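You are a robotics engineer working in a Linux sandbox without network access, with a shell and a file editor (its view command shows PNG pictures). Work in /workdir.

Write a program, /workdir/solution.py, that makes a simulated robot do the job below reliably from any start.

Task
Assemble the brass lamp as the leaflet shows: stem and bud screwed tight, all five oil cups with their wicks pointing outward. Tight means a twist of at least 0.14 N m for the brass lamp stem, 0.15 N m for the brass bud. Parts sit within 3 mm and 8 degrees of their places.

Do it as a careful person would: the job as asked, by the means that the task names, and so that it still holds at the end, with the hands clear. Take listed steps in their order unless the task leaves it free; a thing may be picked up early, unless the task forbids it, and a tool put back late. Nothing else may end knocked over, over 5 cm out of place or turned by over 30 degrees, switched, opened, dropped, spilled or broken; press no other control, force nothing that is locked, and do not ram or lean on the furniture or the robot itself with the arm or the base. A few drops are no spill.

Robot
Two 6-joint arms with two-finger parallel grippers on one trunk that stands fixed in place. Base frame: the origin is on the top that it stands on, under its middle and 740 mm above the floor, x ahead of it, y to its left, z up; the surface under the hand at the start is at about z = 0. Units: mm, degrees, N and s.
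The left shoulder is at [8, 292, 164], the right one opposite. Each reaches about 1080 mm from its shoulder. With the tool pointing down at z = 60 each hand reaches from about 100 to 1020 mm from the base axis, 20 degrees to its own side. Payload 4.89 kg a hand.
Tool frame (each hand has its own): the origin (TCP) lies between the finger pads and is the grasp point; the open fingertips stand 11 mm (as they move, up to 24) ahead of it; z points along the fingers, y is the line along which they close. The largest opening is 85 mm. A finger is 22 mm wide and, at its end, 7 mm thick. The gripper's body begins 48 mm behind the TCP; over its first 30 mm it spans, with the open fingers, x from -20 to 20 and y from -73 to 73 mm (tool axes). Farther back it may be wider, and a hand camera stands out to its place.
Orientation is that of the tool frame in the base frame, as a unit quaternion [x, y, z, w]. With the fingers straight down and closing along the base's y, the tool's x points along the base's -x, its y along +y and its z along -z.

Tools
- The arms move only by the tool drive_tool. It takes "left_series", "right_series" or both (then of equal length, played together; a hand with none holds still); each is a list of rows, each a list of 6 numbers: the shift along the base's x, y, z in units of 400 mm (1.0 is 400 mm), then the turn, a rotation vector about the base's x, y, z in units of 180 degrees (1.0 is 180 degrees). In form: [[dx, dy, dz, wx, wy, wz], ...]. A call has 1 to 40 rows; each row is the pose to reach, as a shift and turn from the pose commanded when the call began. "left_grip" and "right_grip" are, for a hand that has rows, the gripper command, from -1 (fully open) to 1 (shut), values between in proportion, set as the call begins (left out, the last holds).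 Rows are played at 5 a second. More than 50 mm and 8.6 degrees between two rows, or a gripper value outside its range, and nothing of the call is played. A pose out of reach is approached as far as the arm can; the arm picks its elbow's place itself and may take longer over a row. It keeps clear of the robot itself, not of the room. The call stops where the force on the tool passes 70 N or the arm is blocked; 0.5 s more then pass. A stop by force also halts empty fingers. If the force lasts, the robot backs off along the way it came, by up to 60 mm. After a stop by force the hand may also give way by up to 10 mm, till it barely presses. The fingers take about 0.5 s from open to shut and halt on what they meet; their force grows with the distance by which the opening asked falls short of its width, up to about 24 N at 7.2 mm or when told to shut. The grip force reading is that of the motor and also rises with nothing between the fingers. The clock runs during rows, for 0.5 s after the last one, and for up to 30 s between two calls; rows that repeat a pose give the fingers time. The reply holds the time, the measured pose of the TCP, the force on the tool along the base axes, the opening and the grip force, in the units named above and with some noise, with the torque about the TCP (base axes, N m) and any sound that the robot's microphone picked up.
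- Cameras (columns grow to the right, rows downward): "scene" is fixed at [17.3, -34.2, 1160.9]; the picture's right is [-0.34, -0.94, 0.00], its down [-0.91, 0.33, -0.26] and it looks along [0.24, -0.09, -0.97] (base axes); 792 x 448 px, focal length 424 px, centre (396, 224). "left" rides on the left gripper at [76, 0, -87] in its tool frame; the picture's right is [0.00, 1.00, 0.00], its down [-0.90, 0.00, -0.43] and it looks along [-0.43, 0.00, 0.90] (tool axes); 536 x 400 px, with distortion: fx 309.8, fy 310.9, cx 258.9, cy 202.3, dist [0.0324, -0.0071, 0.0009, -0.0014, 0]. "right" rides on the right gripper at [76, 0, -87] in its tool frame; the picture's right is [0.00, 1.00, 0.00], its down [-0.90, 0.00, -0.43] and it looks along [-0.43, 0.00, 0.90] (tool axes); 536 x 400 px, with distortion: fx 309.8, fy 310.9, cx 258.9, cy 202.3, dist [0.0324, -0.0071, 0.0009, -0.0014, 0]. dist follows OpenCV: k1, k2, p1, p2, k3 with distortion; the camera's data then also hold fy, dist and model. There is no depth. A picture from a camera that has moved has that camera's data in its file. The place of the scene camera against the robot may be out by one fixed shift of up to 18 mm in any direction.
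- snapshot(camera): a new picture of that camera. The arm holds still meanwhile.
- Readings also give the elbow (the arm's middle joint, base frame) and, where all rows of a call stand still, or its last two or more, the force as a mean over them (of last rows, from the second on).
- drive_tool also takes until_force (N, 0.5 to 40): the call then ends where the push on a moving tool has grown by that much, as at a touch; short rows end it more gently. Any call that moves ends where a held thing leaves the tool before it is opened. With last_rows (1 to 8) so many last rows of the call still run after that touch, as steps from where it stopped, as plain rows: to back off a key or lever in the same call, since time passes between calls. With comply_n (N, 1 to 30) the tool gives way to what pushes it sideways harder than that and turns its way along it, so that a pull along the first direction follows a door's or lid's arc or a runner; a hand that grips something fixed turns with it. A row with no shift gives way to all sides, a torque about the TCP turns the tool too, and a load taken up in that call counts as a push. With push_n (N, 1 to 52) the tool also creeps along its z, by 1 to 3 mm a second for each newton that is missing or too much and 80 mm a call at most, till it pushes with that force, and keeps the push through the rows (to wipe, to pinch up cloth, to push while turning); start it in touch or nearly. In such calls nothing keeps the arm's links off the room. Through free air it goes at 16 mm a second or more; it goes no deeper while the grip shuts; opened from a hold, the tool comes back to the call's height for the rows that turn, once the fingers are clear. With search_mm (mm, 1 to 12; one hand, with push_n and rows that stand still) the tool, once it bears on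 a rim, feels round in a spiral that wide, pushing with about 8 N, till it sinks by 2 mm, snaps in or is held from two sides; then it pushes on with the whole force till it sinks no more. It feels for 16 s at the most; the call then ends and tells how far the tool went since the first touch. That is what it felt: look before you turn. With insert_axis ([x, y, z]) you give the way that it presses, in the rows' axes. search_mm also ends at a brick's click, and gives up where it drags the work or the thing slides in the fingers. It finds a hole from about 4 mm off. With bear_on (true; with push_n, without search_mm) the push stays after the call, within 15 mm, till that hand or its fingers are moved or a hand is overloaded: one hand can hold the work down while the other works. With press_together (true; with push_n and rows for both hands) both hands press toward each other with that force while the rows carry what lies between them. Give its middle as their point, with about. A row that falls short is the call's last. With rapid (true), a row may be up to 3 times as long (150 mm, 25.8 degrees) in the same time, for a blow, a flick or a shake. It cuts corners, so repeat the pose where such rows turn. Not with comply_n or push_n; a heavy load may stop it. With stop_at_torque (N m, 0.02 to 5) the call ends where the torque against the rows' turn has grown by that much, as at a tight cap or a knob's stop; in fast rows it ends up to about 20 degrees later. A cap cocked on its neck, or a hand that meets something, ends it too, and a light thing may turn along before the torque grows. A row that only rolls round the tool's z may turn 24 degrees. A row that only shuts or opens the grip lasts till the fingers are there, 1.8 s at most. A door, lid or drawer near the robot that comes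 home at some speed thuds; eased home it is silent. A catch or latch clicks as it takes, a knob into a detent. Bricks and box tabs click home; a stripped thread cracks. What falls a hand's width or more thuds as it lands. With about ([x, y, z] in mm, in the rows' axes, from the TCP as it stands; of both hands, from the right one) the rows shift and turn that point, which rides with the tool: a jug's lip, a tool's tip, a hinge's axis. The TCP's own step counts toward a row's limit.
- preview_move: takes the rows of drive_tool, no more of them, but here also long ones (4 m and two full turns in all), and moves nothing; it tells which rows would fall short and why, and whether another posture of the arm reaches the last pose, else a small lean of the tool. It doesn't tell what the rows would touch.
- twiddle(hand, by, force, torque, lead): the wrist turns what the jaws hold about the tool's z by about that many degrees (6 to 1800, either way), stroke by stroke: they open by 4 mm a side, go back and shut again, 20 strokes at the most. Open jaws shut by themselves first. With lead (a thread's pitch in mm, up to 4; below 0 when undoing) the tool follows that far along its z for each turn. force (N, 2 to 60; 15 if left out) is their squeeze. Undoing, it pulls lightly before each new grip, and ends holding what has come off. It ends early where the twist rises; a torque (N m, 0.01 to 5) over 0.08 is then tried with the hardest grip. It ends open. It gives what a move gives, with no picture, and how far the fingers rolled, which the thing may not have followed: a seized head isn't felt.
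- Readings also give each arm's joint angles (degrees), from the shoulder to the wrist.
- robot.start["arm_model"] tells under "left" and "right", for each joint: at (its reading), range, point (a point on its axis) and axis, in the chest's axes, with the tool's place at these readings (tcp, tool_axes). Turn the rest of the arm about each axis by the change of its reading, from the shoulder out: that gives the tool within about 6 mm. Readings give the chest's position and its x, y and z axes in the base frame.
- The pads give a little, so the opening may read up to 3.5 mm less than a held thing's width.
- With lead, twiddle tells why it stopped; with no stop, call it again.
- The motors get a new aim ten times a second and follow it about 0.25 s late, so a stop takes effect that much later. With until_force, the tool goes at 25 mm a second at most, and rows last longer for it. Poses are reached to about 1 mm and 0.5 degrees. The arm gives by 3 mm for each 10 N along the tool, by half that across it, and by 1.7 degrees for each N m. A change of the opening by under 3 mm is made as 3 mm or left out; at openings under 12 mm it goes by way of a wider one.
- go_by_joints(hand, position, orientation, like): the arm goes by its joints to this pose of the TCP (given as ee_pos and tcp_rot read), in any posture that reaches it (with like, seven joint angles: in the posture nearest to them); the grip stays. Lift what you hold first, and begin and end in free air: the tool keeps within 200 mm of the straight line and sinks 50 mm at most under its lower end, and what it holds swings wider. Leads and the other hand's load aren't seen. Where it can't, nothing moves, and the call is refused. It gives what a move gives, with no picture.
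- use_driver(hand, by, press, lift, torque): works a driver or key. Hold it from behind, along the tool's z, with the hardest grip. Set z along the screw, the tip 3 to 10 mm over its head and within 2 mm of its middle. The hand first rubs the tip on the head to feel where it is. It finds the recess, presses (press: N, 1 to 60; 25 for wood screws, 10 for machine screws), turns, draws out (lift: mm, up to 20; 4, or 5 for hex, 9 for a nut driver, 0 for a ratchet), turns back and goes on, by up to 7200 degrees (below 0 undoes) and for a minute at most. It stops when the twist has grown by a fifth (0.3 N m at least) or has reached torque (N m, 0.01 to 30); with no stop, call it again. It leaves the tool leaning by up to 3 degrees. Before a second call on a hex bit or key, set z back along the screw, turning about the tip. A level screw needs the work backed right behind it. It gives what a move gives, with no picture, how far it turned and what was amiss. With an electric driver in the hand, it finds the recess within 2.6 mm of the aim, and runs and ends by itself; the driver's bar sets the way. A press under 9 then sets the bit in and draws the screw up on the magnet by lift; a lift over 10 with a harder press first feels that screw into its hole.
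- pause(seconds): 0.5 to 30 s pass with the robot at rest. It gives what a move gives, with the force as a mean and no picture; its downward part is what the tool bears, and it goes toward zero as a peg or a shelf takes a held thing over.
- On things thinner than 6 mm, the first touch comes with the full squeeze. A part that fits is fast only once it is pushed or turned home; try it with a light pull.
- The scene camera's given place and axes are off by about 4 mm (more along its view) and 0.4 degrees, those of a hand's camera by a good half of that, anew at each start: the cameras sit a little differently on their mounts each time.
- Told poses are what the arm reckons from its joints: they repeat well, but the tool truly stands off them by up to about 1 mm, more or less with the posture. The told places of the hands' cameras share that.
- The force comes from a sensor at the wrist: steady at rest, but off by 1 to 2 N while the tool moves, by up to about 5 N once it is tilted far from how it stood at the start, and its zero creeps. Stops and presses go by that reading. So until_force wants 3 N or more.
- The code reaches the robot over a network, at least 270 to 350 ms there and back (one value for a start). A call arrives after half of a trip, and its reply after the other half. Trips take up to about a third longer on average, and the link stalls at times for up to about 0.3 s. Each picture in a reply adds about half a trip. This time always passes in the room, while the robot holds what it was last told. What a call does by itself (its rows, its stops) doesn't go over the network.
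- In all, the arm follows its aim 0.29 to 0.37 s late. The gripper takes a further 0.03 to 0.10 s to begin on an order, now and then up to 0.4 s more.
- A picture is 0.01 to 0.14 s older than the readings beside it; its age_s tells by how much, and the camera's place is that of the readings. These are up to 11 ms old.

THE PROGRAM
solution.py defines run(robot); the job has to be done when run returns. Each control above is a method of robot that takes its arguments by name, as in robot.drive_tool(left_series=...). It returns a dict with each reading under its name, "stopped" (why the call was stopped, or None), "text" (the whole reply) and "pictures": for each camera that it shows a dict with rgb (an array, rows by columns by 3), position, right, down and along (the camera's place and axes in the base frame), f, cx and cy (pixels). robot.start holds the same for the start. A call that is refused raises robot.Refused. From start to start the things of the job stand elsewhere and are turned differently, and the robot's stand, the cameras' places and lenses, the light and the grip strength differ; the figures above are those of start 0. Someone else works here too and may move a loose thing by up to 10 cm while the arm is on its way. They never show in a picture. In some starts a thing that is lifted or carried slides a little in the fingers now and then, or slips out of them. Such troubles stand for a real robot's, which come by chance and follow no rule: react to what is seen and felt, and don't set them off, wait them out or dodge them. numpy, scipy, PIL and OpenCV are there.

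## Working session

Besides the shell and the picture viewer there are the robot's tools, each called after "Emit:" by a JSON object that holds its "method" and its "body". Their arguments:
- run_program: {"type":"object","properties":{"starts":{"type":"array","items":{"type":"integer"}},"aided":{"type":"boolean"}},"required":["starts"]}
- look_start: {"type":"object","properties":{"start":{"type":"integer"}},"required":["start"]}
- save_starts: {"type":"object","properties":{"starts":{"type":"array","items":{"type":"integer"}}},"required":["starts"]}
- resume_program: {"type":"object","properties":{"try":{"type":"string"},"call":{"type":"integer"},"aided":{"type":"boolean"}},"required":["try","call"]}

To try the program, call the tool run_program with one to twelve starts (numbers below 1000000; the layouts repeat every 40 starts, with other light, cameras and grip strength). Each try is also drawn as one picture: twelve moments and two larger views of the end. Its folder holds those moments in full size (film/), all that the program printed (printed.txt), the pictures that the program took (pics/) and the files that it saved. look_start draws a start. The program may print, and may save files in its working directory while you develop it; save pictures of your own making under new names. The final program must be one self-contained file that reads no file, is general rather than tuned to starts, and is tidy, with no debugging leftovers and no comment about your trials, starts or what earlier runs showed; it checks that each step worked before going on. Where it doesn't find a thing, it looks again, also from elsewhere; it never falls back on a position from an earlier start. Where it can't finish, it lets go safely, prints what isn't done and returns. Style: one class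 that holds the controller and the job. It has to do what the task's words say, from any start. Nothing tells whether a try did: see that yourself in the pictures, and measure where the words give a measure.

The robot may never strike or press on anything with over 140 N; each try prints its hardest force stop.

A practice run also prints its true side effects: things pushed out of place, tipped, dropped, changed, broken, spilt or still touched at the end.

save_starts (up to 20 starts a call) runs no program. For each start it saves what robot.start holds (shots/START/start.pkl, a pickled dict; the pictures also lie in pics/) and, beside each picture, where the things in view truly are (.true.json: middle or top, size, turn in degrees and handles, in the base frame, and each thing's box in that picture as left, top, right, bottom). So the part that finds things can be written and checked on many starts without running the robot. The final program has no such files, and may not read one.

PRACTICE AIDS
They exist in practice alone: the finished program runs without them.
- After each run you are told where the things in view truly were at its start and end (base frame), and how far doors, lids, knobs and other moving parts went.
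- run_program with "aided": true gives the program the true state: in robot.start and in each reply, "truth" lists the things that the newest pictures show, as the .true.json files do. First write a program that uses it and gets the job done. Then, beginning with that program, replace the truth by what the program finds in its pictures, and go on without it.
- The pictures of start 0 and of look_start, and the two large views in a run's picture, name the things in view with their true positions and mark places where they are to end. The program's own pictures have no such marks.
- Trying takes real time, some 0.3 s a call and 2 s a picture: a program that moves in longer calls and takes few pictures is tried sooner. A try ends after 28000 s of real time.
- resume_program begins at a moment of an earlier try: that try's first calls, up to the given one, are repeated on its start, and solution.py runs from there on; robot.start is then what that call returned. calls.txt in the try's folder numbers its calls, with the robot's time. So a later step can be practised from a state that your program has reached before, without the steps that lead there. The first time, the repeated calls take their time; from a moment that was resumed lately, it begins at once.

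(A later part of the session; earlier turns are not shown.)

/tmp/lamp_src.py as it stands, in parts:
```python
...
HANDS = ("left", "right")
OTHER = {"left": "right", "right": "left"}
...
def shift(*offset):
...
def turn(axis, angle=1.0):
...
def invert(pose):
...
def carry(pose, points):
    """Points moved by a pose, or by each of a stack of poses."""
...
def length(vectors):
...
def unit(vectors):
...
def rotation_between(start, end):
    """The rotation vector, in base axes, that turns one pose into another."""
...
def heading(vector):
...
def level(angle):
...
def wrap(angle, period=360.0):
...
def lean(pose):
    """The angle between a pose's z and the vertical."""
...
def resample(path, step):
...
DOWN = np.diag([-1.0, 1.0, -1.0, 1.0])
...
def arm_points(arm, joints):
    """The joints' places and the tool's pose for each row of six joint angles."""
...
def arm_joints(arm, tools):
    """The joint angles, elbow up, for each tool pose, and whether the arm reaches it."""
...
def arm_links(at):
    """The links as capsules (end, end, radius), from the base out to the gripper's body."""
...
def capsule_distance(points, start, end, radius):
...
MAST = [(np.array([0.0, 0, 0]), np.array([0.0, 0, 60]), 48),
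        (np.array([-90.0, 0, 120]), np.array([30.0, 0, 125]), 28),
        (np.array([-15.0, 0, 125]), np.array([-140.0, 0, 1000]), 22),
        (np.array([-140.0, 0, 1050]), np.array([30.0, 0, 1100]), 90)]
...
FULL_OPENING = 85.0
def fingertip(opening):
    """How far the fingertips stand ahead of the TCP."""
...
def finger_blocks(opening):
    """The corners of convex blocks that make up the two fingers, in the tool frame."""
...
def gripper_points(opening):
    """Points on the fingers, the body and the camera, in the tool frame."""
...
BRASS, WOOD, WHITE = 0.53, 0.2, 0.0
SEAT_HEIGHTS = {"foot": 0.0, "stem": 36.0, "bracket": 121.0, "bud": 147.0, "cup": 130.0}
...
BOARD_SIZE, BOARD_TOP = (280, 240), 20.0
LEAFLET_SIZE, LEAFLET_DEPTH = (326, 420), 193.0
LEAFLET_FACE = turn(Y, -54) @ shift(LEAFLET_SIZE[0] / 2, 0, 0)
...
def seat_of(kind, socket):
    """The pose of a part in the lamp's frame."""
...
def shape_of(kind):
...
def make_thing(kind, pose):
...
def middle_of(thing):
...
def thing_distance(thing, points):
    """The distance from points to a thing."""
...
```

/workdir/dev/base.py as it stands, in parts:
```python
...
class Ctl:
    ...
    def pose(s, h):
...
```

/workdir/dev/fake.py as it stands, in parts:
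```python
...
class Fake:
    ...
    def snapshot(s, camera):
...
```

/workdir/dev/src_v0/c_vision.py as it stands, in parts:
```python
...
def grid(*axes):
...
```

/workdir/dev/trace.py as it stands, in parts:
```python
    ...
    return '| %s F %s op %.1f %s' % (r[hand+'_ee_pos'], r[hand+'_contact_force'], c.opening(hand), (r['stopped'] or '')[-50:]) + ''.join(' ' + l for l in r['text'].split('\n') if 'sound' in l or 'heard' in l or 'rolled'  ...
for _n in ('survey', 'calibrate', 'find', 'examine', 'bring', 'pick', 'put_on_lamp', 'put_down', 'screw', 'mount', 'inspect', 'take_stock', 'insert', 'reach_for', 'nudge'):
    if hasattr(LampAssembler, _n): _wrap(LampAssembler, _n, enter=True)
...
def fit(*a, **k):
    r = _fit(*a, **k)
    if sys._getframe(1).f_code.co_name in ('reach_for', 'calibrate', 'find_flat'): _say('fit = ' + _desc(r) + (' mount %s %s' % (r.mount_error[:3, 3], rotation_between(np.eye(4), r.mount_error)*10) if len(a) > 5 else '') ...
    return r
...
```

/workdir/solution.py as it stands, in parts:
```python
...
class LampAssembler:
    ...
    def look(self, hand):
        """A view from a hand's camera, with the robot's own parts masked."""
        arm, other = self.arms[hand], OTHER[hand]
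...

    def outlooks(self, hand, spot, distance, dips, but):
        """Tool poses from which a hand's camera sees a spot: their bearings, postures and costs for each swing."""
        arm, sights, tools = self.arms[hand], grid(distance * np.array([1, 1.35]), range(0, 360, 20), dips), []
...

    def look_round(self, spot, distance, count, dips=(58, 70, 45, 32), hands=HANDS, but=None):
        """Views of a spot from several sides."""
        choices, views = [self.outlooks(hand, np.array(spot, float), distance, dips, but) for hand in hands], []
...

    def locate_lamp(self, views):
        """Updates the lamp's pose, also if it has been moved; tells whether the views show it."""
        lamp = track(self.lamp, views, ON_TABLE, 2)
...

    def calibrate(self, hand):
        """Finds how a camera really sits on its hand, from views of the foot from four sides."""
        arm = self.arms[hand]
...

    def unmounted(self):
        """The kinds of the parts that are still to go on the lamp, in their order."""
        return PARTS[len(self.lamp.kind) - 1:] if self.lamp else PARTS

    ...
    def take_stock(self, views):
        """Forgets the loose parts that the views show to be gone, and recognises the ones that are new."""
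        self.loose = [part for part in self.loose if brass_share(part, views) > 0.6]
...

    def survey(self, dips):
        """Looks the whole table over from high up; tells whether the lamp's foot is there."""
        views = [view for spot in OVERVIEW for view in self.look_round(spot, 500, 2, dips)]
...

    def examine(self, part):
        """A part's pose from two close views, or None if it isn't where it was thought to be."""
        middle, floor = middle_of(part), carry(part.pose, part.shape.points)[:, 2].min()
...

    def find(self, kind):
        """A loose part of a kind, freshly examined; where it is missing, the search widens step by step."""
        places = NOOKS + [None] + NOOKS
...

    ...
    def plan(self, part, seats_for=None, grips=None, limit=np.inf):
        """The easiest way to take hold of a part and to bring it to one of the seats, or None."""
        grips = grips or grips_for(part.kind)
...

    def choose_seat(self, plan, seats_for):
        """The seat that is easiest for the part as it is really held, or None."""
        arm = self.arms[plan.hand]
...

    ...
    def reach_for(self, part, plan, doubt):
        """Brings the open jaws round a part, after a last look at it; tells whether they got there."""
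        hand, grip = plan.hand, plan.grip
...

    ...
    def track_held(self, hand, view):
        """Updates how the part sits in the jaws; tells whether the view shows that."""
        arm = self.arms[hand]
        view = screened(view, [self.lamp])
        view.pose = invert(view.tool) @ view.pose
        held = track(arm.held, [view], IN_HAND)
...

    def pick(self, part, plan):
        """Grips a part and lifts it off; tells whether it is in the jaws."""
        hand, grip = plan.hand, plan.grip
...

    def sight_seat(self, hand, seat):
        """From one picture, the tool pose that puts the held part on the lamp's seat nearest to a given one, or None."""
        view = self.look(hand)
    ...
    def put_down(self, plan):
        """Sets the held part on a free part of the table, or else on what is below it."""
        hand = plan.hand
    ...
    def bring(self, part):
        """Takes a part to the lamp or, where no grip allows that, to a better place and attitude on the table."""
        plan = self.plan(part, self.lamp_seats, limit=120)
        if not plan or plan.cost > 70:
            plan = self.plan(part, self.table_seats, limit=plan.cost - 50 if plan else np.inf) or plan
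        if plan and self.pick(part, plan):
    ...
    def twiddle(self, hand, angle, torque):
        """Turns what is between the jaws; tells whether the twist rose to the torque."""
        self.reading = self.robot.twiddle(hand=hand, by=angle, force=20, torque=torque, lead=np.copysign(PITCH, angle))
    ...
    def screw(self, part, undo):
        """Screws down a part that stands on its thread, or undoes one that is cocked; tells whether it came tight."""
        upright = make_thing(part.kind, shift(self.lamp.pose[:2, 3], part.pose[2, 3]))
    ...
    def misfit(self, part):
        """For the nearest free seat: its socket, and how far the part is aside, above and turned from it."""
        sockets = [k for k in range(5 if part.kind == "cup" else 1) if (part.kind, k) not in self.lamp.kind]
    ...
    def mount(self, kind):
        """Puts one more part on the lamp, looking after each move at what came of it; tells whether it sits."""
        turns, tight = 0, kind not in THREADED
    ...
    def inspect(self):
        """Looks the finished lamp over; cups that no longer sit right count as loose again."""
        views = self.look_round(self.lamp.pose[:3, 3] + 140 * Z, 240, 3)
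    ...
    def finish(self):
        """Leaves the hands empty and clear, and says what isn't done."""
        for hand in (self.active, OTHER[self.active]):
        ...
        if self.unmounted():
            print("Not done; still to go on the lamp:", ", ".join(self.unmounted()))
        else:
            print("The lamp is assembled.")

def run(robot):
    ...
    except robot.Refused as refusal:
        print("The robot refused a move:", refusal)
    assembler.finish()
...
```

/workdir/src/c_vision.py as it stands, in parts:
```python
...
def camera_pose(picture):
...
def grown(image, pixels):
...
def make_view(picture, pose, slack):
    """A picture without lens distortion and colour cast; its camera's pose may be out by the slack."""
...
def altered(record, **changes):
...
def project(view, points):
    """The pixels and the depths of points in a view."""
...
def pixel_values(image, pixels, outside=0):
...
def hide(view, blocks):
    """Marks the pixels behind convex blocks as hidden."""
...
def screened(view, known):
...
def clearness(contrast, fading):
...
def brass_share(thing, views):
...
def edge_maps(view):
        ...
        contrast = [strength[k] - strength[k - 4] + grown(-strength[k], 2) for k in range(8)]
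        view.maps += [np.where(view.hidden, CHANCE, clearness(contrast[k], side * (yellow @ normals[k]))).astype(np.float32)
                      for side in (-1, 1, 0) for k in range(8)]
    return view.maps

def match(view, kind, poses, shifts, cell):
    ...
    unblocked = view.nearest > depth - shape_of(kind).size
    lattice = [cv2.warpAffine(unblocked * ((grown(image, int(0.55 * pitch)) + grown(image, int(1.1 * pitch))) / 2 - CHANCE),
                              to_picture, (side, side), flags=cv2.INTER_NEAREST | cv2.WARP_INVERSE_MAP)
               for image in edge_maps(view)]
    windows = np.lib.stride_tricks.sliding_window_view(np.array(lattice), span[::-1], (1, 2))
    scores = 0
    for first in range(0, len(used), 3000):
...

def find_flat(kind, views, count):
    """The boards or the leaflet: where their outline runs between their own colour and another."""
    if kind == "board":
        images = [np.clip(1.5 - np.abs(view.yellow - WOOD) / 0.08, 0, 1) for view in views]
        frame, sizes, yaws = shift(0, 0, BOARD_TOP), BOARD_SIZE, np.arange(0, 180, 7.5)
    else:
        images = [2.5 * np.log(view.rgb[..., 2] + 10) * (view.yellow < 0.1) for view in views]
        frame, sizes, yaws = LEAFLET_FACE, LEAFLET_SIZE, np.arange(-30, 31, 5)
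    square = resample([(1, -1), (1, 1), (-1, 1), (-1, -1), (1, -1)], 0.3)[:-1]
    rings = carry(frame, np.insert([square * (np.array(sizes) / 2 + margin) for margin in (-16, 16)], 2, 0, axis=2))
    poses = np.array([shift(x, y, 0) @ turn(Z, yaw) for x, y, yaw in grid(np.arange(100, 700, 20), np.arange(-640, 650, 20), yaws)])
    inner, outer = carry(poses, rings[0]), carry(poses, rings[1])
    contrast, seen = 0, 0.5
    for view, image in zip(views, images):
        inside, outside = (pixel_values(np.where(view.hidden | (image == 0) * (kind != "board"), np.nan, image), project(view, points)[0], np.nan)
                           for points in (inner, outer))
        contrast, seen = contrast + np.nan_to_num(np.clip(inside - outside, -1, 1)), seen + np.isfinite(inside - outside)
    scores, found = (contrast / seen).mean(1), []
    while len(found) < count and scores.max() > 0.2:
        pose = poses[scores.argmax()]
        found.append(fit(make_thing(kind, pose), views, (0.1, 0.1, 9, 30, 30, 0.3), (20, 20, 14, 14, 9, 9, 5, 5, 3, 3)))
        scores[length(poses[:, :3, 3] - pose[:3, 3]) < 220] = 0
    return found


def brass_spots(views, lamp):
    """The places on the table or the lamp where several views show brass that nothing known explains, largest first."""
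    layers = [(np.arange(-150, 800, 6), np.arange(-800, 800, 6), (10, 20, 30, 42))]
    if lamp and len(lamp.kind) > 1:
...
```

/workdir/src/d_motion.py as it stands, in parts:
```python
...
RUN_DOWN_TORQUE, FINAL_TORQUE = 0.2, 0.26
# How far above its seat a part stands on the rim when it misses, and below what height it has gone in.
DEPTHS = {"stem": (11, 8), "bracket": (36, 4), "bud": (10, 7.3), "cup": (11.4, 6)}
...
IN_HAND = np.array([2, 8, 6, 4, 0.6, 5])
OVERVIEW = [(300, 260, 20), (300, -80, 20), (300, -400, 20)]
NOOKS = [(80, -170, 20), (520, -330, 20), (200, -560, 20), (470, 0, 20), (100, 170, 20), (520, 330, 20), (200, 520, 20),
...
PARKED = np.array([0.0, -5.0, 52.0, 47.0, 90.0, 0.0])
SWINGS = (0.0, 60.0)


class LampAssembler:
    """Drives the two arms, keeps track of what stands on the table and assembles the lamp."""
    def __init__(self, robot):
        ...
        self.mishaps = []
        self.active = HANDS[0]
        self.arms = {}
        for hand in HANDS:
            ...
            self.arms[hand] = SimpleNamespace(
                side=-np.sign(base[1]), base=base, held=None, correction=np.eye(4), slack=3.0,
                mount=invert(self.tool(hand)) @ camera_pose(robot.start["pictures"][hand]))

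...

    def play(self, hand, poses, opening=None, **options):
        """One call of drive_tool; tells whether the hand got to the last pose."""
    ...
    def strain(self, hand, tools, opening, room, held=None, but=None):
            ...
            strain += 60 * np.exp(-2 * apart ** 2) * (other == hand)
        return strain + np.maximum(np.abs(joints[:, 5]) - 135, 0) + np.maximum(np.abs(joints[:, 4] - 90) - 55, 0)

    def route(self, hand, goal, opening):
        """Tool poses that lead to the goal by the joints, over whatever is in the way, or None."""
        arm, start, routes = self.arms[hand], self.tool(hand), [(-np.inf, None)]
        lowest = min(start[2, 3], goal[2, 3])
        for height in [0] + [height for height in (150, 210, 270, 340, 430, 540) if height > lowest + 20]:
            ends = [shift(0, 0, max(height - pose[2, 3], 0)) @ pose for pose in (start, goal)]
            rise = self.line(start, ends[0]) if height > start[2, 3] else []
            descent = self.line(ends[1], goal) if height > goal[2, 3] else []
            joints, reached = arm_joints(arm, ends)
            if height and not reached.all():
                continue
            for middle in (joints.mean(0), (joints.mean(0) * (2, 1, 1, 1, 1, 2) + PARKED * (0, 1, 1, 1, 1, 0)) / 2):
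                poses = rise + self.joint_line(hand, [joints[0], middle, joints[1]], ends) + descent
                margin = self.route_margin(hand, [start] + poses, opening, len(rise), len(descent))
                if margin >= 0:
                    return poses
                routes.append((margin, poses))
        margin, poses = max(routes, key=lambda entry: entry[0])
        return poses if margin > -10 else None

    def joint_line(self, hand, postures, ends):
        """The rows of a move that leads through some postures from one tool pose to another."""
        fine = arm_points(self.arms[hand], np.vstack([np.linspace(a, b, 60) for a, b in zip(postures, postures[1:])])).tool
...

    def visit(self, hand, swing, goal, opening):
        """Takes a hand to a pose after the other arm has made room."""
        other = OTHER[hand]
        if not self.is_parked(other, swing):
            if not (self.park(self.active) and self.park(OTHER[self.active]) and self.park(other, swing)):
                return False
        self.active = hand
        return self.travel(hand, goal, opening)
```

```bash
cd /workdir && cp -r src dev/src_v1 && python3 - <<'E'
import re
p='src/d_motion.py'; s=open(p).read()
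a=s.index('# How far above its seat'); b=s.index('OVERVIEW =')
s=s[:a]+'''# Heights over its seat at which a part stands on the rim, is surely in the hole, and is as deep as it goes unturned.
DEPTHS = {"stem": (11, 8, 5.5), "bracket": (36, 20, 0), "bud": (10, 7.7, 5.5), "cup": (11.4, 8, 0)}
FEELING = [radius * level(angle)[:2] for radius, angles in
           ((0, [0]), (1.3, (0, 180, 60, 240, 120, 300)), (2.4, range(30, 390, 40))) for angle in angles]

# The qualities of fit that are asked for, and how far things may be from where they are expected.
LIKELY, GOOD, SURE = 0.22, 0.3, 0.4
ON_TABLE = np.array([0.1, 0.1, 4, 2, 2, 0.4])
GRIPPED, SLID = np.array([0.5, 1, 1.5, 1, 0.8, 0.25]), np.array([4, 6, 6, 5, 0.8, 3])
'''+s[b:]
s=s.replace('''SWINGS = (0.0, 60.0)
''','''SWINGS = (0.0, 60.0)
# Halfway along a route: the share of the swing that is done, that of the other joints, and how far the arm is drawn in.
DETOURS = [(0.5, 0.5, 0), (0.5, 0.5, 0.5), (0.8, 0, 0), (0.2, 1, 0), (0.1, 0.5, 1), (0.9, 0.5, 1)]
''')
s=s.replace('''        self.active = HANDS[0]
''','''        self.active, self.swing = HANDS[0], 0
''')
s=s.replace('''side=-np.sign(base[1]), base=base, held=None, correction=np.eye(4), slack=3.0,''','''side=-np.sign(base[1]), base=base, grip=None, gripped=None, held=None, correction=np.eye(4), slack=3.0,''')
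s=s.replace('''    def play(self, hand''','''    def force(self, hand):
        return np.array(self.reading[hand + "_contact_force"])

    def play(self, hand''')
s=s.replace('''        return strain + np.maximum(np.abs(joints[:, 5]) - 135, 0) + np.maximum(np.abs(joints[:, 4] - 90) - 55, 0)
''','''        excess = joints[:, 0] / 2 - 25, np.abs(joints[:, 4] - 90) - 55, np.abs(joints[:, 5]) - 135
        return strain + np.maximum(excess, 0).sum(0)
''')
a=s.index('    def route(self'); b=s.index('    def joint_line')
s=s[:a]+'''    def route(self, hand, goal, opening):
        """Tool poses that lead to the goal by the joints, over or round whatever is in the way, or None."""
        arm, start, routes = self.arms[hand], self.tool(hand), [(-np.inf, None)]
        heights = [0] + [height for height in (150, 210, 270, 340, 430, 540) if height > min(start[2, 3], goal[2, 3]) + 20]
        for (swung, moved, drawn_in), height in itertools.product(DETOURS, heights):
            ends = [shift(0, 0, max(height - pose[2, 3], 0)) @ pose for pose in (start, goal)]
            rise = self.line(start, ends[0]) if height > start[2, 3] else []
            descent = self.line(ends[1], goal) if height > goal[2, 3] else []
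            (first, last), reached = arm_joints(arm, ends)
            if height and not reached.all():
                continue
            middle = first + (last - first) * (swung, moved, moved, moved, moved, 0.5)
            middle[1:5] += drawn_in * (PARKED - middle)[1:5]
            poses = rise + self.joint_line(hand, [first, middle, last], ends) + descent
            margin = self.route_margin(hand, [start] + poses, opening, len(rise), len(descent))
            if margin >= 0:
                return poses
            routes.append((margin, poses))
        margin, poses = max(routes, key=lambda entry: entry[0])
        return poses if margin > -10 else None

'''+s[b:]
a=s.index('    def visit(self')
s=s[:a]+'''    def visit(self, hand, swing, goal, opening):
        """Takes a hand to a pose after the other arm has made room, with one of the SWINGS."""
        other = OTHER[hand]
        if not self.is_parked(other, SWINGS[swing]):
            if not (self.park(self.active) and self.park(OTHER[self.active]) and self.park(other, SWINGS[swing])):
                return False
        self.active, self.swing = hand, swing
        return self.travel(hand, goal, opening)

'''
open(p,'w').write(s)

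p='src/c_vision.py'; s=open(p).read()
s=s.replace('''        view.maps += [np.where(view.hidden, CHANCE, clearness(contrast[k], side * (yellow @ normals[k]))).astype(np.float32)
                      for side in (-1, 1, 0) for k in range(8)]
''','''        for side, k in itertools.product((-1, 1, 0), range(8)):
            clear = np.where(view.hidden, CHANCE, clearness(contrast[k], side * (yellow @ normals[k])))
            view.maps.append(np.round(255 * clear).astype(np.uint8))
''')
s=s.replace('''    lattice = [cv2.warpAffine(unblocked * ((grown(image, int(0.55 * pitch)) + grown(image, int(1.1 * pitch))) / 2 - CHANCE),
                              to_picture, (side, side), flags=cv2.INTER_NEAREST | cv2.WARP_INVERSE_MAP)
               for image in edge_maps(view)]
    windows = np.lib.stride_tricks.sliding_window_view(np.array(lattice), span[::-1], (1, 2))
''','''
    def on_lattice(image):
        return cv2.warpAffine(image, to_picture, (side, side), flags=cv2.INTER_NEAREST | cv2.WARP_INVERSE_MAP)

    lattice = sum(np.float32([on_lattice(grown(image, int(blur * pitch))) for image in edge_maps(view)]) for blur in (0.55, 1.1))
    lattice = (lattice / 510 - CHANCE) * on_lattice(unblocked.astype(np.uint8))
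    windows = np.lib.stride_tricks.sliding_window_view(lattice, span[::-1], (1, 2))
''')
a=s.index('def find_flat'); b=s.index('def brass_spots')
s=s[:a]+'''def find_flat(kind, views, count):
    """The boards or the leaflet: where their outline runs between their own colour and another."""
    if kind == "board":
        images = [np.clip(1.5 - np.abs(view.yellow - WOOD) / 0.08, 0, 1) for view in views]
        frame, sizes, yaws = shift(0, 0, BOARD_TOP), BOARD_SIZE, np.arange(0, 180, 7.5)
    else:
        images = [np.where(view.yellow < 0.1, 2.5 * np.log(view.rgb[..., 2] + 10), np.nan) for view in views]
        frame, sizes, yaws = LEAFLET_FACE, LEAFLET_SIZE, np.arange(-30, 31, 5)
    images = [np.where(view.hidden, np.nan, image) for view, image in zip(views, images)]
    square = resample([(1, -1), (1, 1), (-1, 1), (-1, -1), (1, -1)], 0.3)[:-1]
    rings = carry(frame, np.insert([square * (np.array(sizes) / 2 + margin) for margin in (-16, 16)], 2, 0, axis=2))
    places, scores, found = grid(np.arange(100, 700, 20), np.arange(-640, 650, 20), [0]), [], []
    for yaw in yaws:
        points = carry(turn(Z, yaw), rings)[:, None] + places[:, None]
        steps = np.array([np.subtract(*pixel_values(image, project(view, points)[0], np.nan))
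                          for view, image in zip(views, images)])
        scores.append((np.nansum(np.clip(steps, -1, 1), 0) / (np.isfinite(steps).sum(0) + 0.5)).mean(1))
    scores = np.array(scores)
    while len(found) < count and scores.max() > 0.2:
        row, column = np.unravel_index(scores.argmax(), scores.shape)
        rough = make_thing(kind, shift(places[column]) @ turn(Z, yaws[row]))
        flat = fit(rough, views, (0.1, 0.1, 9, 30, 30, 0.3), (20, 20, 14, 14, 9, 9, 5, 5, 3, 3))
        found.append(make_thing(kind, flat.pose))
        scores[:, length(places - places[column]) < 220] = 0
    return found


'''+s[b:]
open(p,'w').write(s)
E
cat > src/e_job.py <<'E'
    # ------------------------------------------------------------ looking

    def look(self, hand):
        """A view from a hand's camera, with the robot's own parts masked."""
        arm, other = self.arms[hand], OTHER[hand]
        picture = self.robot.snapshot(camera=hand)["pictures"][hand]
        view = make_view(picture, camera_pose(picture) @ arm.correction, arm.slack)
        view.arm, view.tool = arm, camera_pose(picture) @ invert(arm.mount)
        links = (MAST + arm_links(arm_points(arm, self.joints(hand)))[:6]
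                 + arm_links(arm_points(self.arms[other], self.joints(other))))
        hide(view, [carry(view.tool, block) for block in finger_blocks(self.opening(hand))]
             + [np.vstack([start + radius * BALL, end + radius * BALL]) for start, end, radius in links])
        return view

    def outlooks(self, hand, spot, distance, dips, but):
        """Tool poses from which a hand's camera sees a spot: their bearings, postures and costs for each swing."""
        arm, sights, tools = self.arms[hand], grid(distance * np.array([1, 1.35]), range(0, 360, 20), dips), []
        for reach, bearing, dip in sights:
            camera = shift(spot) @ turn(Z, bearing + 90) @ turn(X, 90 + dip) @ shift(0, 0, -reach) @ turn(X, -8)
            tools.append(camera @ invert(arm.mount))
        tools = np.array(tools)
        joints = arm_joints(arm, tools)[0]
        probes = spot + np.array([0 * X, X, -X, Y, -Y]) * distance / 12
        rays = np.linspace(probes, carry(tools, [arm.mount[:3, 3]]), 24, axis=2)[:, :, 2:]
        blocked = self.room_distance(rays, but) < 3
        for start, end, radius in (MAST + arm_links(arm_points(arm, joints))[:6]
                                   + arm_links(arm_points(self.arms[OTHER[hand]], self.parked(0)))[:4]):
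            blocked |= capsule_distance(rays, start.reshape(-1, 1, 1, 3), end.reshape(-1, 1, 1, 3), radius) < 10
        costs = 60 * blocked.any(2).mean(1) + 40 * (sights[:, 0] / distance - 1) + np.abs(sights[:, 2] - dips[0]) / 3
        return SimpleNamespace(hand=hand, tools=tools, joints=joints, bearings=sights[:, 1],
                               costs=costs + self.strain(hand, tools, FULL_OPENING, (20, 35)))

    def look_round(self, spot, distance, count, dips=(58, 70, 45, 32), hands=HANDS, but=None):
        """Views of a spot from several sides."""
        choices, views = [self.outlooks(hand, np.array(spot, float), distance, dips, but) for hand in hands], []
        for _ in range(count + 4):
            costs = np.array([choice.costs + 14 * (choice.hand != self.active)
                              + (np.abs(choice.joints - self.joints(choice.hand)) * (1, 1, 1, 1, 1, 0.6)).max(1) / 15
                              for choice in choices])
            which, swing, index = np.unravel_index(costs.argmin(), costs.shape)
            if len(views) == count or np.isinf(costs.min()):
                break
            choice = choices[which]
            if self.visit(choice.hand, swing, choice.tools[index], FULL_OPENING):
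                views.append(self.look(choice.hand))
            for other in choices:
                apart = np.abs(wrap(other.bearings - choice.bearings[index]))
                other.costs += np.maximum(60 - apart, 0) + np.maximum(min(320 / count, 120) - apart, 0) / 4
        return views

    def locate_lamp(self, views):
        """Updates the lamp's pose, also if it has been moved; tells whether the views show it."""
        lamp = track(self.lamp, views, ON_TABLE, 2)
        if lamp.quality < GOOD:
            moved = find_lamp(lamp.kind, views, lamp.pose[:3, 3], 120)
            lamp = moved if moved.quality > 1.25 * lamp.quality else lamp
        if lamp.quality > LIKELY:
            self.lamp = make_thing(lamp.kind, lamp.pose)
        return lamp.quality > LIKELY

    def calibrate(self, hand):
        """Finds how a camera really sits on its hand, from views of the foot from four sides."""
        arm = self.arms[hand]
        for _ in range(3):
            views = self.look_round(middle_of(self.lamp), 250, 4, (70, 58), (hand,))
            if len(views) > 2 and self.locate_lamp(views):
                foot = fit(self.lamp, [altered(view, slack=0.5) for view in views], (0.1, 0.1, 1, 30, 30, 0.1),
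                           (6, 5, 4, 3, 2, 2, 1.5, 1, 1, 1), shift(self.lamp.pose[:2, 3], 0), (0.2, 0.2, 0.2, 3, 3, 3))
                if foot.quality > GOOD:
                    self.lamp, arm.correction, arm.slack = make_thing(foot.kind, foot.pose), foot.mount_error, 0.5
                    return

    def unmounted(self):
        """The kinds of the parts that are still to go on the lamp, in their order."""
        return PARTS[len(self.lamp.kind) - 1:] if self.lamp else PARTS

    def unfound(self):
        found = [part.kind for part in self.loose]
        return [kind for kind in dict.fromkeys(self.unmounted()) if found.count(kind) < self.unmounted().count(kind)]

    def take_stock(self, views):
        """Forgets the loose parts that the views show to be gone, and recognises the ones that are new."""
        self.loose = [part for part in self.loose if brass_share(part, views) > 0.5]
        tried = []
        while self.unfound():
            shown = [screened(view, self.things()) for view in views]
            spots = [spot for spot in brass_spots(shown, self.lamp) if all(length(spot - old) > 12 for old in tried)]
            if not spots or len(tried) > 20:
                break
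            for spot in spots:
                near = best_views(shown, spot)
                if len(near) > 1 and self.unfound() and all(thing_distance(part, spot) > 12 for part in self.loose):
                    floors = (-2, 26) if spot[2] < 100 else (105, 160)
                    part = max((recognise(kind, near, spot, max(14, 0.4 * shape_of(kind).size), floors)
                                for kind in self.unfound()), key=lambda thing: thing.evidence)
                    if part.evidence > (10 if part.quality > GOOD else 20):
                        self.loose.append(make_thing(part.kind, part.pose))
            tried += spots

    def survey(self, dips):
        """Looks the whole table over from high up; tells whether the lamp's foot is there."""
        views = [screened(view, []) for spot in OVERVIEW for view in self.look_round(spot, 500, 2, dips)]
        lamps = (find_lamp(self.lamp.kind if self.lamp else (("foot", 0),), best_views(views, spot), spot, 50)
                 for spot in brass_spots(views, None)[:3] if best_views(views, spot))
        lamp = next((lamp for lamp in lamps if lamp.quality > LIKELY), None)
        if lamp:
            self.lamp = make_thing(lamp.kind, lamp.pose)
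            for hand in (self.active, OTHER[self.active]):
                if self.arms[hand].slack > 1:
                    self.calibrate(hand)
            for view in views:
                view.pose, view.slack = view.tool @ view.arm.mount @ view.arm.correction, view.arm.slack + 0.7
            self.scenery = find_flat("board", views, 2) + find_flat("leaflet", views, 1)
            self.take_stock(views)
        return lamp is not None

    def examine(self, part):
        """A part's pose from two close views, or None if it isn't where it was thought to be."""
        middle, floor = middle_of(part), carry(part.pose, part.shape.points)[:, 2].min()
        views = self.look_round(middle, 150 + 0.8 * part.shape.size, 2, but=part)
        if len(views) < 2:
            return None
        if length((middle - self.lamp.pose[:3, 3])[:2]) < 100:
            self.locate_lamp([screened(view, [part]) for view in views])
        views = [screened(view, self.things(part)) for view in views]
        seen = recognise(part.kind, views, middle, 14, (max(floor - 12, -2), floor + 10))
        return make_thing(seen.kind, seen.pose) if seen.quality > LIKELY else None

    def find(self, kind):
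        """A loose part of a kind, freshly examined; where it is missing, the search widens step by step."""
        places = [None] + NOOKS + [None]
        for _ in range(len(places) + 12):
            part = next((part for part in self.loose if part.kind == kind), None)
            if part:
                seen = self.examine(part)
                self.loose = [other for other in self.loose if other is not part]
                if seen:
                    self.loose.insert(0, seen)
                    return seen
                x, y, z = middle_of(part)
                places.insert(0, (x, y, 20 + z / 4))
            elif not places:
                break
            elif spot := places.pop(0):
                views = self.look_round(spot, 330, 3, (50, 35, 65))
                if views and length(np.subtract(spot, self.lamp.pose[:3, 3])) < 200:
                    self.locate_lamp(views)
                if views:
                    self.take_stock(views)
            else:
                self.survey((60, 72) if places else (50, 80))
        return None

    # ------------------------------------------------------------ planning

    def lamp_seats(self, held):
        """The poses in which a held part may go on the lamp."""
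        if held.kind == "cup":
            return [self.lamp.pose @ seat_of("cup", socket) for socket in range(5) if ("cup", socket) not in self.lamp.kind]
        yaws = range(-180, 180, 72 if held.kind == "bracket" else 30)
        return [shift(self.lamp.pose[:2, 3], SEAT_HEIGHTS[held.kind]) @ turn(Z, yaw) for yaw in yaws]

    def table_seats(self, held):
        """Poses on free parts of the table, as near to upright as the grip on a held part allows."""
        spots, grip = grid(range(170, 440, 30), range(-330, 331, 30), [15]), invert(held.pose)
        free = np.min([thing_distance(thing, spots) for thing in self.things()], 0)
        spots = spots[np.argsort(length(spots - (300, 0, 0)) / 20 - np.minimum(free, held.shape.size + 45))[:3]]
        attitude = turn(unit(np.cross(Z, grip[:3, 2])), max(lean(grip @ DOWN) - 50, 0))
        attitude[2, 3] = -carry(attitude, held.shape.points)[:, 2].min()
        return [shift(spot[:2], 0) @ turn(Z, yaw) @ attitude for spot in spots for yaw in range(0, 360, 45)]

    def seat_strain(self, hand, grip, tools):
        """How awkward it is, for each swing, to come down to each tool pose, let go and draw back."""
        ways = [tools @ shift(0, 0, grip.advance), tools @ shift(0, 0, -25), tools @ shift(0, 0, -grip.way),
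                shift(0, 0, 25) @ tools, shift(0, 0, 75) @ tools]
        return self.strain(hand, ways, grip.opening, TIGHT).reshape(len(SWINGS), len(ways), -1).max(1)

    def plan(self, part, seats_for=None, grips=None, limit=np.inf):
        """The easiest way to take hold of a part and to bring it to one of the seats, or None."""
        grips = grips or grips_for(part.kind)
        tools = part.pose @ np.array([grip.pose for grip in grips])
        tilts, options = lean(tools @ DOWN), []
        for hand in HANDS:
            joints, good = arm_joints(self.arms[hand], tools)
            costs = (tilts / 15) ** 2 + np.abs(joints[:, 5]) / 40 + 5 * (hand != self.active) + [grip.cost for grip in grips]
            options += [(costs[k], k, hand) for k in np.flatnonzero(good & (tilts < 68))]
        best = SimpleNamespace(cost=limit, hand=None)
        for cost, k, hand in sorted(options):
            if cost >= best.cost - 3:
                break
            grip = grips[k]
            way = np.array([tools[k] @ shift(0, 0, z) for z in (grip.advance, -12, -25, -40, -grip.way)])
            fingers = carry(way, gripper_points(grip.opening))
            if fingers[..., 2].min() < TIGHT[0] or thing_distance(part, fingers).min() < 1:
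                continue
            costs = cost + self.strain(hand, [*way, shift(0, 0, 20) @ way[3]], grip.opening, TIGHT, but=part).max(1)
            if seats_for and costs.min() < best.cost:
                seats = np.array(seats_for(make_thing(part.kind, invert(grip.pose))))
                costs = costs + self.seat_strain(hand, grip, seats @ grip.pose).min(1)
            if costs.min() < best.cost:
                best = SimpleNamespace(cost=costs.min(), hand=hand, swing=costs.argmin(), grip=grip, seats_for=seats_for)
        return best if best.hand else None

    def choose_seat(self, hand, seats_for):
        """The seat that is easiest for the part as it is really held, or None."""
        arm = self.arms[hand]
        if not self.still_holds(hand):
            return None
        seats = np.array(seats_for(arm.held))
        tools = seats @ invert(arm.held.pose)
        costs = self.seat_strain(hand, arm.grip, tools)[self.swing] + length(arm_joints(arm, tools)[0] - self.joints(hand)) / 30
        return seats[costs.argmin()] if np.isfinite(costs.min()) else None

    def way_out(self, part):
        """The short move along the table that leaves most room round a part."""
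        directions = np.array([level(angle) for angle in range(0, 360, 20)])
        moves = directions * (30 if part.kind == "cup" else 20)
        halo = (carry(part.pose, part.shape.points[::5])[:, None] + 15 * directions[::3]).reshape(-1, 3)
        halo = halo + np.array([moves / 2, moves])[:, :, None]
        room = np.minimum(self.room_distance(halo, part), 20).mean((0, 2))
        roots = [link for arm in self.arms.values() for link in arm_links(arm_points(arm, PARKED))[:2]]
        for link in MAST + roots:
            room += np.minimum(capsule_distance(middle_of(part) + moves, *link), 130) / 25
        return moves[room.argmax()]

    # ------------------------------------------------------------ handling

    def reach_for(self, part, plan, doubt):
        """Brings the open jaws round a part, after a last look at it; tells whether they got there."""
        hand, grip = plan.hand, plan.grip
        if not self.visit(hand, plan.swing, part.pose @ grip.pose @ shift(0, 0, -grip.way), grip.opening):
            return False
        self.arms[hand].grip = grip
        view = screened(self.look(hand), [thing for thing in self.things() if length(middle_of(thing) - middle_of(part)) > 8])
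        seen = fit(part, [view], doubt, expected=part.pose)
        if seen.quality < LIKELY:
            return False
        goal = seen.pose @ grip.pose
        if self.follow(hand, [goal @ shift(0, 0, -grip.way)] * 2) and self.slide(hand, goal, 4, until_force=6):
            return True
        self.mishaps.append((hand, goal))
        self.slide(hand, goal @ shift(0, 0, -grip.way), 10)
        return False

    def note_released(self, hand):
        """Counts the part that a hand held as loose again, where it was last."""
        arm = self.arms[hand]
        self.loose.insert(0, make_thing(arm.held.kind, self.tool(hand) @ arm.held.pose))
        arm.held = None

    def still_holds(self, hand):
        if self.arms[hand].held and self.opening(hand) < 3:
            self.note_released(hand)
        return self.arms[hand].held is not None

    def let_go(self, hand):
        """Opens the jaws and draws back."""
        grip = self.arms[hand].grip
        if self.arms[hand].held:
            self.note_released(hand)
        self.set_jaws(hand, grip.opening)
        self.slide(hand, self.tool(hand) @ shift(0, 0, -grip.way), 12)

    def track_held(self, hand, view):
        """Updates how the part sits in the jaws; tells whether the view shows that.

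        One picture says little about the distance along the line of sight, so that is kept unless the part has slid.
        """
        arm = self.arms[hand]
        sight = middle_of(arm.gripped) - arm.mount[:3, 3]
        frame = turn(Y, heading(sight[[2, 0]]))
        view = altered(screened(view, [self.lamp]), pose=invert(view.tool @ frame) @ view.pose, slack=0.1)
        gripped = make_thing(arm.gripped.kind, invert(frame) @ arm.gripped.pose)
        held = fit(gripped, [view], GRIPPED, (2, 1.5, 1, 1, 1, 1), gripped.pose)
        if held.quality < SURE:
            slid = track(gripped, [view], SLID, 8)
            if slid.quality > GOOD and slid.evidence > 1.5 * max(held.evidence, 0) + 10:
                held, arm.gripped = slid, make_thing(slid.kind, frame @ slid.pose)
        if held.quality > LIKELY:
            arm.held = make_thing(held.kind, frame @ held.pose)
        return held.quality > LIKELY

    def pick(self, part, plan):
        """Grips a part and lifts it off; tells whether it is in the jaws."""
        hand, arm = plan.hand, self.arms[plan.hand]
        if not self.reach_for(part, plan, (2, 2, 2, 1, 1, 1)):
            return False
        self.set_jaws(hand, 0)
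        tool = self.tool(hand)
        if -5 < self.opening(hand) - plan.grip.width < 3:
            self.loose = [other for other in self.loose if other is not part]
            arm.held = arm.gripped = make_thing(part.kind, invert(plan.grip.pose))
            self.slide(hand, shift(0, 0, 18 if lean(part.pose) < 15 else 5) @ tool, 3, until_force=12)
            if not self.reading["stopped"]:
                self.slide(hand, self.tool(hand) @ shift(0, 0, -45), 5, until_force=12)
            if not self.still_holds(hand) or not self.reading["stopped"]:
                return self.still_holds(hand)
            self.slide(hand, tool, 2, until_force=5)
        self.mishaps.append((hand, tool))
        self.let_go(hand)
        return False

    def drag(self, part):
        """Presses on a part with the shut fingers and draws it into the open; tells whether there was a way to."""
        move, spot = self.way_out(part), carry(part.pose, GRIP_FAMILIES[part.kind][0][0] * Z)
        attitudes = grid(range(0, 360, 30), range(-30, 31, 15))
        tools = np.array([shift(spot) @ turn(Z, yaw) @ turn(Y, tilt) @ DOWN @ shift(0, 0, -fingertip(0)) for yaw, tilt in attitudes])
        ways = [tools, shift(move) @ tools, tools @ shift(0, 0, -60), shift(move) @ tools @ shift(0, 0, -60)]
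        costs = np.array([self.strain(hand, ways, 0, TIGHT, but=part).reshape(len(SWINGS), len(ways), -1).max(1)
                          + 5 * (hand != self.active) for hand in HANDS]) + (attitudes[:, 1] / 5) ** 2
        which, swing, index = np.unravel_index(costs.argmin(), costs.shape)
        hand, goal = HANDS[which], tools[index]
        if np.isinf(costs.min()) or not self.visit(hand, swing, goal @ shift(0, 0, -60), 0):
            return False
        self.slide(hand, goal @ shift(0, 0, 12), 3, until_force=4)
        if self.reading["stopped"]:
            self.slide(hand, shift(move) @ self.tool(hand), 3, push_n=5)
            part.pose = shift(move) @ part.pose
        self.mishaps.append((hand, goal))
        self.slide(hand, self.tool(hand) @ shift(0, 0, -60), 8)
        return True

    def sight_seat(self, hand, seat):
        """From one picture, the tool pose that puts the held part on the lamp's seat nearest to a given one, or None."""
        view = self.look(hand)
        if not self.track_held(hand, view):
            return None
        held = self.arms[hand].held
        view = screened(view, [make_thing(held.kind, view.tool @ held.pose)])
        before = self.lamp.pose
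        if not self.locate_lamp([view]):
            return None
        seat = shift(self.lamp.pose[:3, 3] - before[:3, 3]) @ seat
        seat = min(self.lamp_seats(held), key=lambda other: length((other - seat)[:3].ravel()))
        return seat @ invert(held.pose)

    def insert(self, hand, goal):
        """Lowers the held part by feel; tells whether it went in.

        Where it meets a rim it tries again close by, and first the way that the rim pushes it.
        """
        rim, entered, home = DEPTHS[self.arms[hand].held.kind]
        offsets, height, pushes, free = list(FEELING), rim, 0, None
        for _ in range(len(FEELING)):
            offset = offsets.pop(0)
            raised = shift(self.tool(hand)[:2, 3] - goal[:2, 3], height + 4) @ goal
            self.follow(hand, self.line(self.tool(hand), raised, 6) + [shift(offset, height + 4) @ goal] * 2)
            free = self.force(hand) if free is None else free
            if self.still_holds(hand):
                self.slide(hand, shift(offset, -3) @ goal, 1.5, until_force=4 + 2 * pushes)
            height, aside = self.tool(hand)[2, 3] - goal[2, 3], (self.force(hand) - free)[:2]
            pushes += height < entered
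            if not self.still_holds(hand) or not home + 2 < height < rim + 3 or pushes == 3:
                break
            if height < entered or length(aside) > 1.2:
                offsets.insert(0, offset + 0.6 * aside / max(length(aside), 1.5))
        return self.still_holds(hand) and height < entered

    def put_on_lamp(self, hand):
        """Carries the held part to the lamp and sets it in its seat; tells whether the hand is empty."""
        arm = self.arms[hand]
        for _ in range(3):
            seat = self.choose_seat(hand, self.lamp_seats)
            if seat is None:
                break
            clear = self.lamp.shape.skin[:, 2].max() + 18 - seat[2, 3]
            if not self.travel(hand, shift(0, 0, clear) @ seat @ invert(arm.held.pose)):
                continue
            goal = self.sight_seat(hand, seat) if self.still_holds(hand) else None
            if goal is None or length((goal - self.tool(hand))[:2, 3]) > 15:
                continue
            rim = DEPTHS[arm.held.kind][0]
            if self.slide(hand, shift(0, 0, clear) @ goal, 5) and self.slide(hand, shift(0, 0, rim + 12) @ goal, 5, until_force=6):
                goal = self.sight_seat(hand, seat)
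                if goal is not None and self.insert(hand, goal):
                    self.let_go(hand)
                    break
            self.slide(hand, shift(0, 0, 45) @ self.tool(hand), 6)
        return not self.still_holds(hand)

    def put_down(self, hand):
        """Sets the held part on a free part of the table, or else on what is below it."""
        arm = self.arms[hand]
        for _ in range(3):
            seat = self.choose_seat(hand, self.table_seats)
            if seat is None or self.travel(hand, shift(0, 0, 45) @ seat @ invert(arm.held.pose)):
                break
        if self.still_holds(hand):
            height = carry(self.tool(hand) @ arm.held.pose, arm.held.shape.points)[:, 2].min()
            self.slide(hand, shift(0, 0, -height - 5) @ self.tool(hand), 2, until_force=4)
            self.let_go(hand)

    def bring(self, part):
        """Takes a part to the lamp or, where no grip allows that, to a better place and attitude on the table.

        Tells whether anything could be tried.
        """
        plan = self.plan(part, self.lamp_seats, limit=120)
        if not plan or plan.cost > 70:
            plan = self.plan(part, self.table_seats, limit=plan.cost - 50 if plan else np.inf) or plan
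        if (not plan or plan.cost > 130) and middle_of(part)[2] < 60 and self.drag(part):
            return True
        if plan and self.pick(part, plan):
            self.track_held(plan.hand, self.look(plan.hand))
            if plan.seats_for == self.table_seats or not self.put_on_lamp(plan.hand):
                self.put_down(plan.hand)
        return plan is not None

    def twiddle(self, hand, angle, torque):
        """Turns what is between the jaws; tells whether the twist rose to the torque."""
        self.reading = self.robot.twiddle(hand=hand, by=angle, force=20, torque=torque, lead=np.copysign(PITCH, angle))
        return "twist" in (self.reading["stopped"] or "")

    def screw(self, part, undo):
        """Screws down a part that stands on its thread, or undoes one that is cocked; tells whether it came tight."""
        upright = make_thing(part.kind, shift(self.lamp.pose[:2, 3], part.pose[2, 3]))
        known = self.loose
        self.loose = [upright if other is part else other for other in known]
        plan = self.plan(upright, grips=[grip for grip in grips_for(part.kind) if grip.pitch == 0])
        tight = False
        if plan and self.reach_for(upright, plan, (0.1, 0.1, 1, 0.7, 0.7, 1)):
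            if undo:
                self.twiddle(plan.hand, -900, 2 * FINAL_TORQUE)
            elif tight := any(self.twiddle(plan.hand, 900, RUN_DOWN_TORQUE) for _ in range(3)):
                self.twiddle(plan.hand, 90, FINAL_TORQUE)
            self.let_go(plan.hand)
        self.loose = known
        return tight

    # ------------------------------------------------------------ the steps

    def misfit(self, part):
        """For the nearest free seat: its socket, and how far the part is aside, above and turned from it."""
        sockets = [k for k in range(5 if part.kind == "cup" else 1) if (part.kind, k) not in self.lamp.kind]
        offsets = {k: invert(self.lamp.pose @ seat_of(part.kind, k)) @ part.pose for k in sockets}
        socket = min(sockets, key=lambda k: length(offsets[k][:3, 3]))
        offset = offsets[socket]
        turned = length(rotation_between(np.eye(4), offset)) if part.kind == "cup" else lean(offset)
        return SimpleNamespace(socket=socket, aside=length(offset[:2, 3]), above=offset[2, 3], turned=turned)

    def mount(self, kind):
        """Puts one more part on the lamp, looking after each move at what came of it; tells whether it sits."""
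        turns, tight = 0, kind not in THREADED
        for attempt in range(1, 20):
            part = self.find(kind)
            if not part:
                break
            off = self.misfit(part)
            if off.aside < 2.5 and abs(off.above) < 2 and off.turned < 5 and tight:
                yaw = heading((part if kind == "bracket" else self.lamp).pose[:3, 0])
                self.lamp = make_thing(self.lamp.kind + ((kind, off.socket),), shift(self.lamp.pose[:3, 3]) @ turn(Z, yaw))
                self.loose = sorted(self.loose[1:], key=lambda other: length(middle_of(other) - self.lamp.pose[:3, 3]))
                return True
            if kind in THREADED and off.aside < 4 and off.above < DEPTHS[kind][1] + 1 and off.turned < 10 and turns < 3:
                tight, turns = self.screw(part, undo=tight), turns + 1
            else:
                turns, tight = 0, kind not in THREADED
                if not self.bring(part):
                    self.loose.append(self.loose.pop(0))
                if attempt % 7 == 0:
                    self.park(self.active)
                    self.loose = []
        return False

    def inspect(self):
        """Looks the finished lamp over; cups that no longer sit right count as loose again."""
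        views = self.look_round(self.lamp.pose[:3, 3] + 140 * Z, 240, 3)
        if not views or not self.locate_lamp(views):
            return
        for place in self.lamp.kind[4:]:
            seat = self.lamp.pose @ seat_of(*place)
            cup = track(make_thing("cup", seat), views, (3, 3, 8, 2, 2, 2))
            if cup.quality < LIKELY or length((cup.pose - seat)[:3, 3]) > 3 or length(rotation_between(seat, cup.pose)) > 6.5:
                self.lamp = make_thing(tuple(other for other in self.lamp.kind if other != place), self.lamp.pose)
                self.loose.insert(0, make_thing("cup", cup.pose))

    def assemble(self):
        for hand in HANDS:
            self.slide(hand, shift(0, 0, max(400 - self.tool(hand)[2, 3], 0)) @ self.tool(hand), 45)
        if not any(self.survey(dips) for dips in ((72, 60), (60, 72), (50, 80))):
            return
        for _ in range(3):
            if not all(map(self.mount, self.unmounted())):
                return
            self.inspect()
            if not self.unmounted():
                return

    def finish(self):
        """Leaves the hands empty and clear, and says what isn't done."""
        if self.unmounted():
            print("Not done; still to go on the lamp:", ", ".join(self.unmounted()))
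        else:
            print("The lamp is assembled.")
        self.put_down(self.active)
        for hand in (self.active, OTHER[self.active]):
            self.park(hand)


def run(robot):
    assembler = LampAssembler(robot)
    try:
        assembler.assemble()
    except robot.Refused as refusal:
        print("The robot refused a move:", refusal)
    assembler.finish()
E
sed -i "s/'nudge'/'drag'/; s/for _n in ('survey', 'calibrate'/for _n in ('survey', 'track_held', 'calibrate'/; s/in ('reach_for', 'calibrate', 'find_flat')/in ('reach_for', 'calibrate', 'find_flat', 'track_held')/" dev/trace.py
cat dev/plantest.py; cat dev/fake.py | head -60
```

```text
exec(open('/workdir/dev/lib.py').read())
import resource
LAY=pickle.load(open('/workdir/dev/layouts.pkl','rb'))
rng=np.random.default_rng(int(sys.argv[2]) if len(sys.argv)>2 else 0)
def world(s):
    st=pickle.load(open(f'/workdir/shots/{s}/start.pkl','rb'))
    c=LampAssembler(SimpleNamespace(start=st))
    T=[(t,from_truth(t)) for t in LAY[s]]
    c.scenery=[u for t,u in T if u.kind in('board','leaflet')]
    c.lamp=[u for t,u in T if isinstance(u.kind,tuple)][0]
    for t,u in T:
        if u.kind=='cup' and t['tilt']>5:
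            for _ in range(200):
                P=turn(Z,rng.uniform(0,360))@turn(Y,47)@turn(Z,rng.uniform(0,360))@shift(0,0,-14.6)
                P[2,3]-=carry(P,u.shape.points)[:,2].min(); u.pose=shift(t['centre'][:2],0)@P
                if min(thing_distance(b,carry(u.pose,u.shape.points)).min() for b in c.scenery)>0: break
    c.loose=[u for t,u in T if u.kind in PARTS]
    return c
if __name__=='__main__':
  W={s:world(s) for s in eval(sys.argv[1])}; out={s:[] for s in W}
  for step,kind in enumerate(PARTS):
    for s,c in W.items():
        parts=sorted([p for p in c.loose if p.kind==kind],key=lambda p:length(middle_of(p)-c.lamp.pose[:3,3]))
        if not parts: continue
        p=parts[0]; t0=time.time(); pl=c.plan(p,c.lamp_seats,limit=120); note=''
        if not pl or pl.cost>70:
            note=' DIRECT %s'%(pl and round(pl.cost)); pl=c.plan(p,c.table_seats,limit=pl.cost-50 if pl else np.inf) or pl
        dt=time.time()-t0
        if not pl: print(s,kind,np.round(middle_of(p)),'lean %.0f'%lean(p.pose),'NO PLAN',note,'%.1fs'%dt,flush=True)
        elif pl.cost>28 or note or dt>2: print(s,kind,np.round(middle_of(p)),'lean %.0f'%lean(p.pose),pl.hand,'sw',pl.swing,'cost %.0f pitch %d tilt %.0f w %d op %d'%(pl.cost,pl.grip.pitch,lean(p.pose@pl.grip.pose@DOWN),pl.grip.width,pl.grip.opening),pl.seats_for.__name__,note,'%.1fs'%dt,flush=True)
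        c.loose=[q for q in c.loose if q is not p]
        c.lamp=make_thing(c.lamp.kind+((kind,max(step-3,0)),),shift(c.lamp.pose[:3,3])@turn(Z,180))
        if pl: c.active=pl.hand
  print(resource.getrusage(0).ru_maxrss/1e3,'MB')
# kinematic stand-in with no pictures: checks the looks of the survey and their coverage
exec(open('/workdir/dev/plantest.py').read().split("if __name__")[0])
class Fake:
    def __init__(s, n):
        s.start=pickle.load(open(f'/workdir/shots/{n}/start.pkl','rb')); s.r={k:v for k,v in s.start.items() if k!='pictures'}; s.c=LampAssembler(s); s.rows=0
    def drive_tool(s, **k):
        for h in HANDS:
            if h+'_series' in k:
                T=s.c.tool(h); rows=np.array(k[h+'_series']); assert len(rows)<=40; s.rows+=len(rows)+4
                P=[shift(T[:3,3]+r[:3]*400)@turn(r[3:],180)@shift(-T[:3,3])@T for r in rows]
                for a,b in zip([T]+P,P): assert length((a-b)[:3,3])<=50 and length(rotation_between(a,b))<=8.6
                j=arm_joints(s.c.arms[h],P[-1])[0][0]
                s.r=dict(s.r,stopped=None); s.r[h+'_ee_pos']=P[-1][:3,3]; s.r[h+'_tcp_rot']=Rotation.from_matrix(P[-1][:3,:3]).as_quat(); s.r[h+'_joint angles']=np.insert(j,2,0)
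        return s.r
    def snapshot(s, camera):
        C=s.c.tool(camera)@s.c.arms[camera].mount
        print(camera,s.c.tool(camera)[:3,3],'bearing %.0f dip %.0f'%(heading(C[:3,2]),lean(C)-90),s.c.joints(camera),s.rows/5)
        return dict(pictures={camera:dict(s.start['pictures'][camera],position=C[:3,3],right=C[:3,0],down=C[:3,1],along=C[:3,2])})
if __name__=='__main__':
    f=Fake(int(sys.argv[1])); c=f.c
    for hand in HANDS: c.slide(hand, shift(0, 0, max(400 - c.tool(hand)[2, 3], 0)) @ c.tool(hand), 45)
    V=[view for spot in OVERVIEW for view in c.look_round(spot, 500, 2, (72,60))]
    ys=np.arange(640,-641,-20); xs=np.arange(700,-101,-40)
    cnt=sum(shows(v,grid(xs,ys,[20])).astype(int) for v in V).reshape(len(xs),-1)
    for x,row in zip(xs,cnt): print('%4d'%x,''.join(' 1'[n] if n<2 else str(n) for n in row))
```

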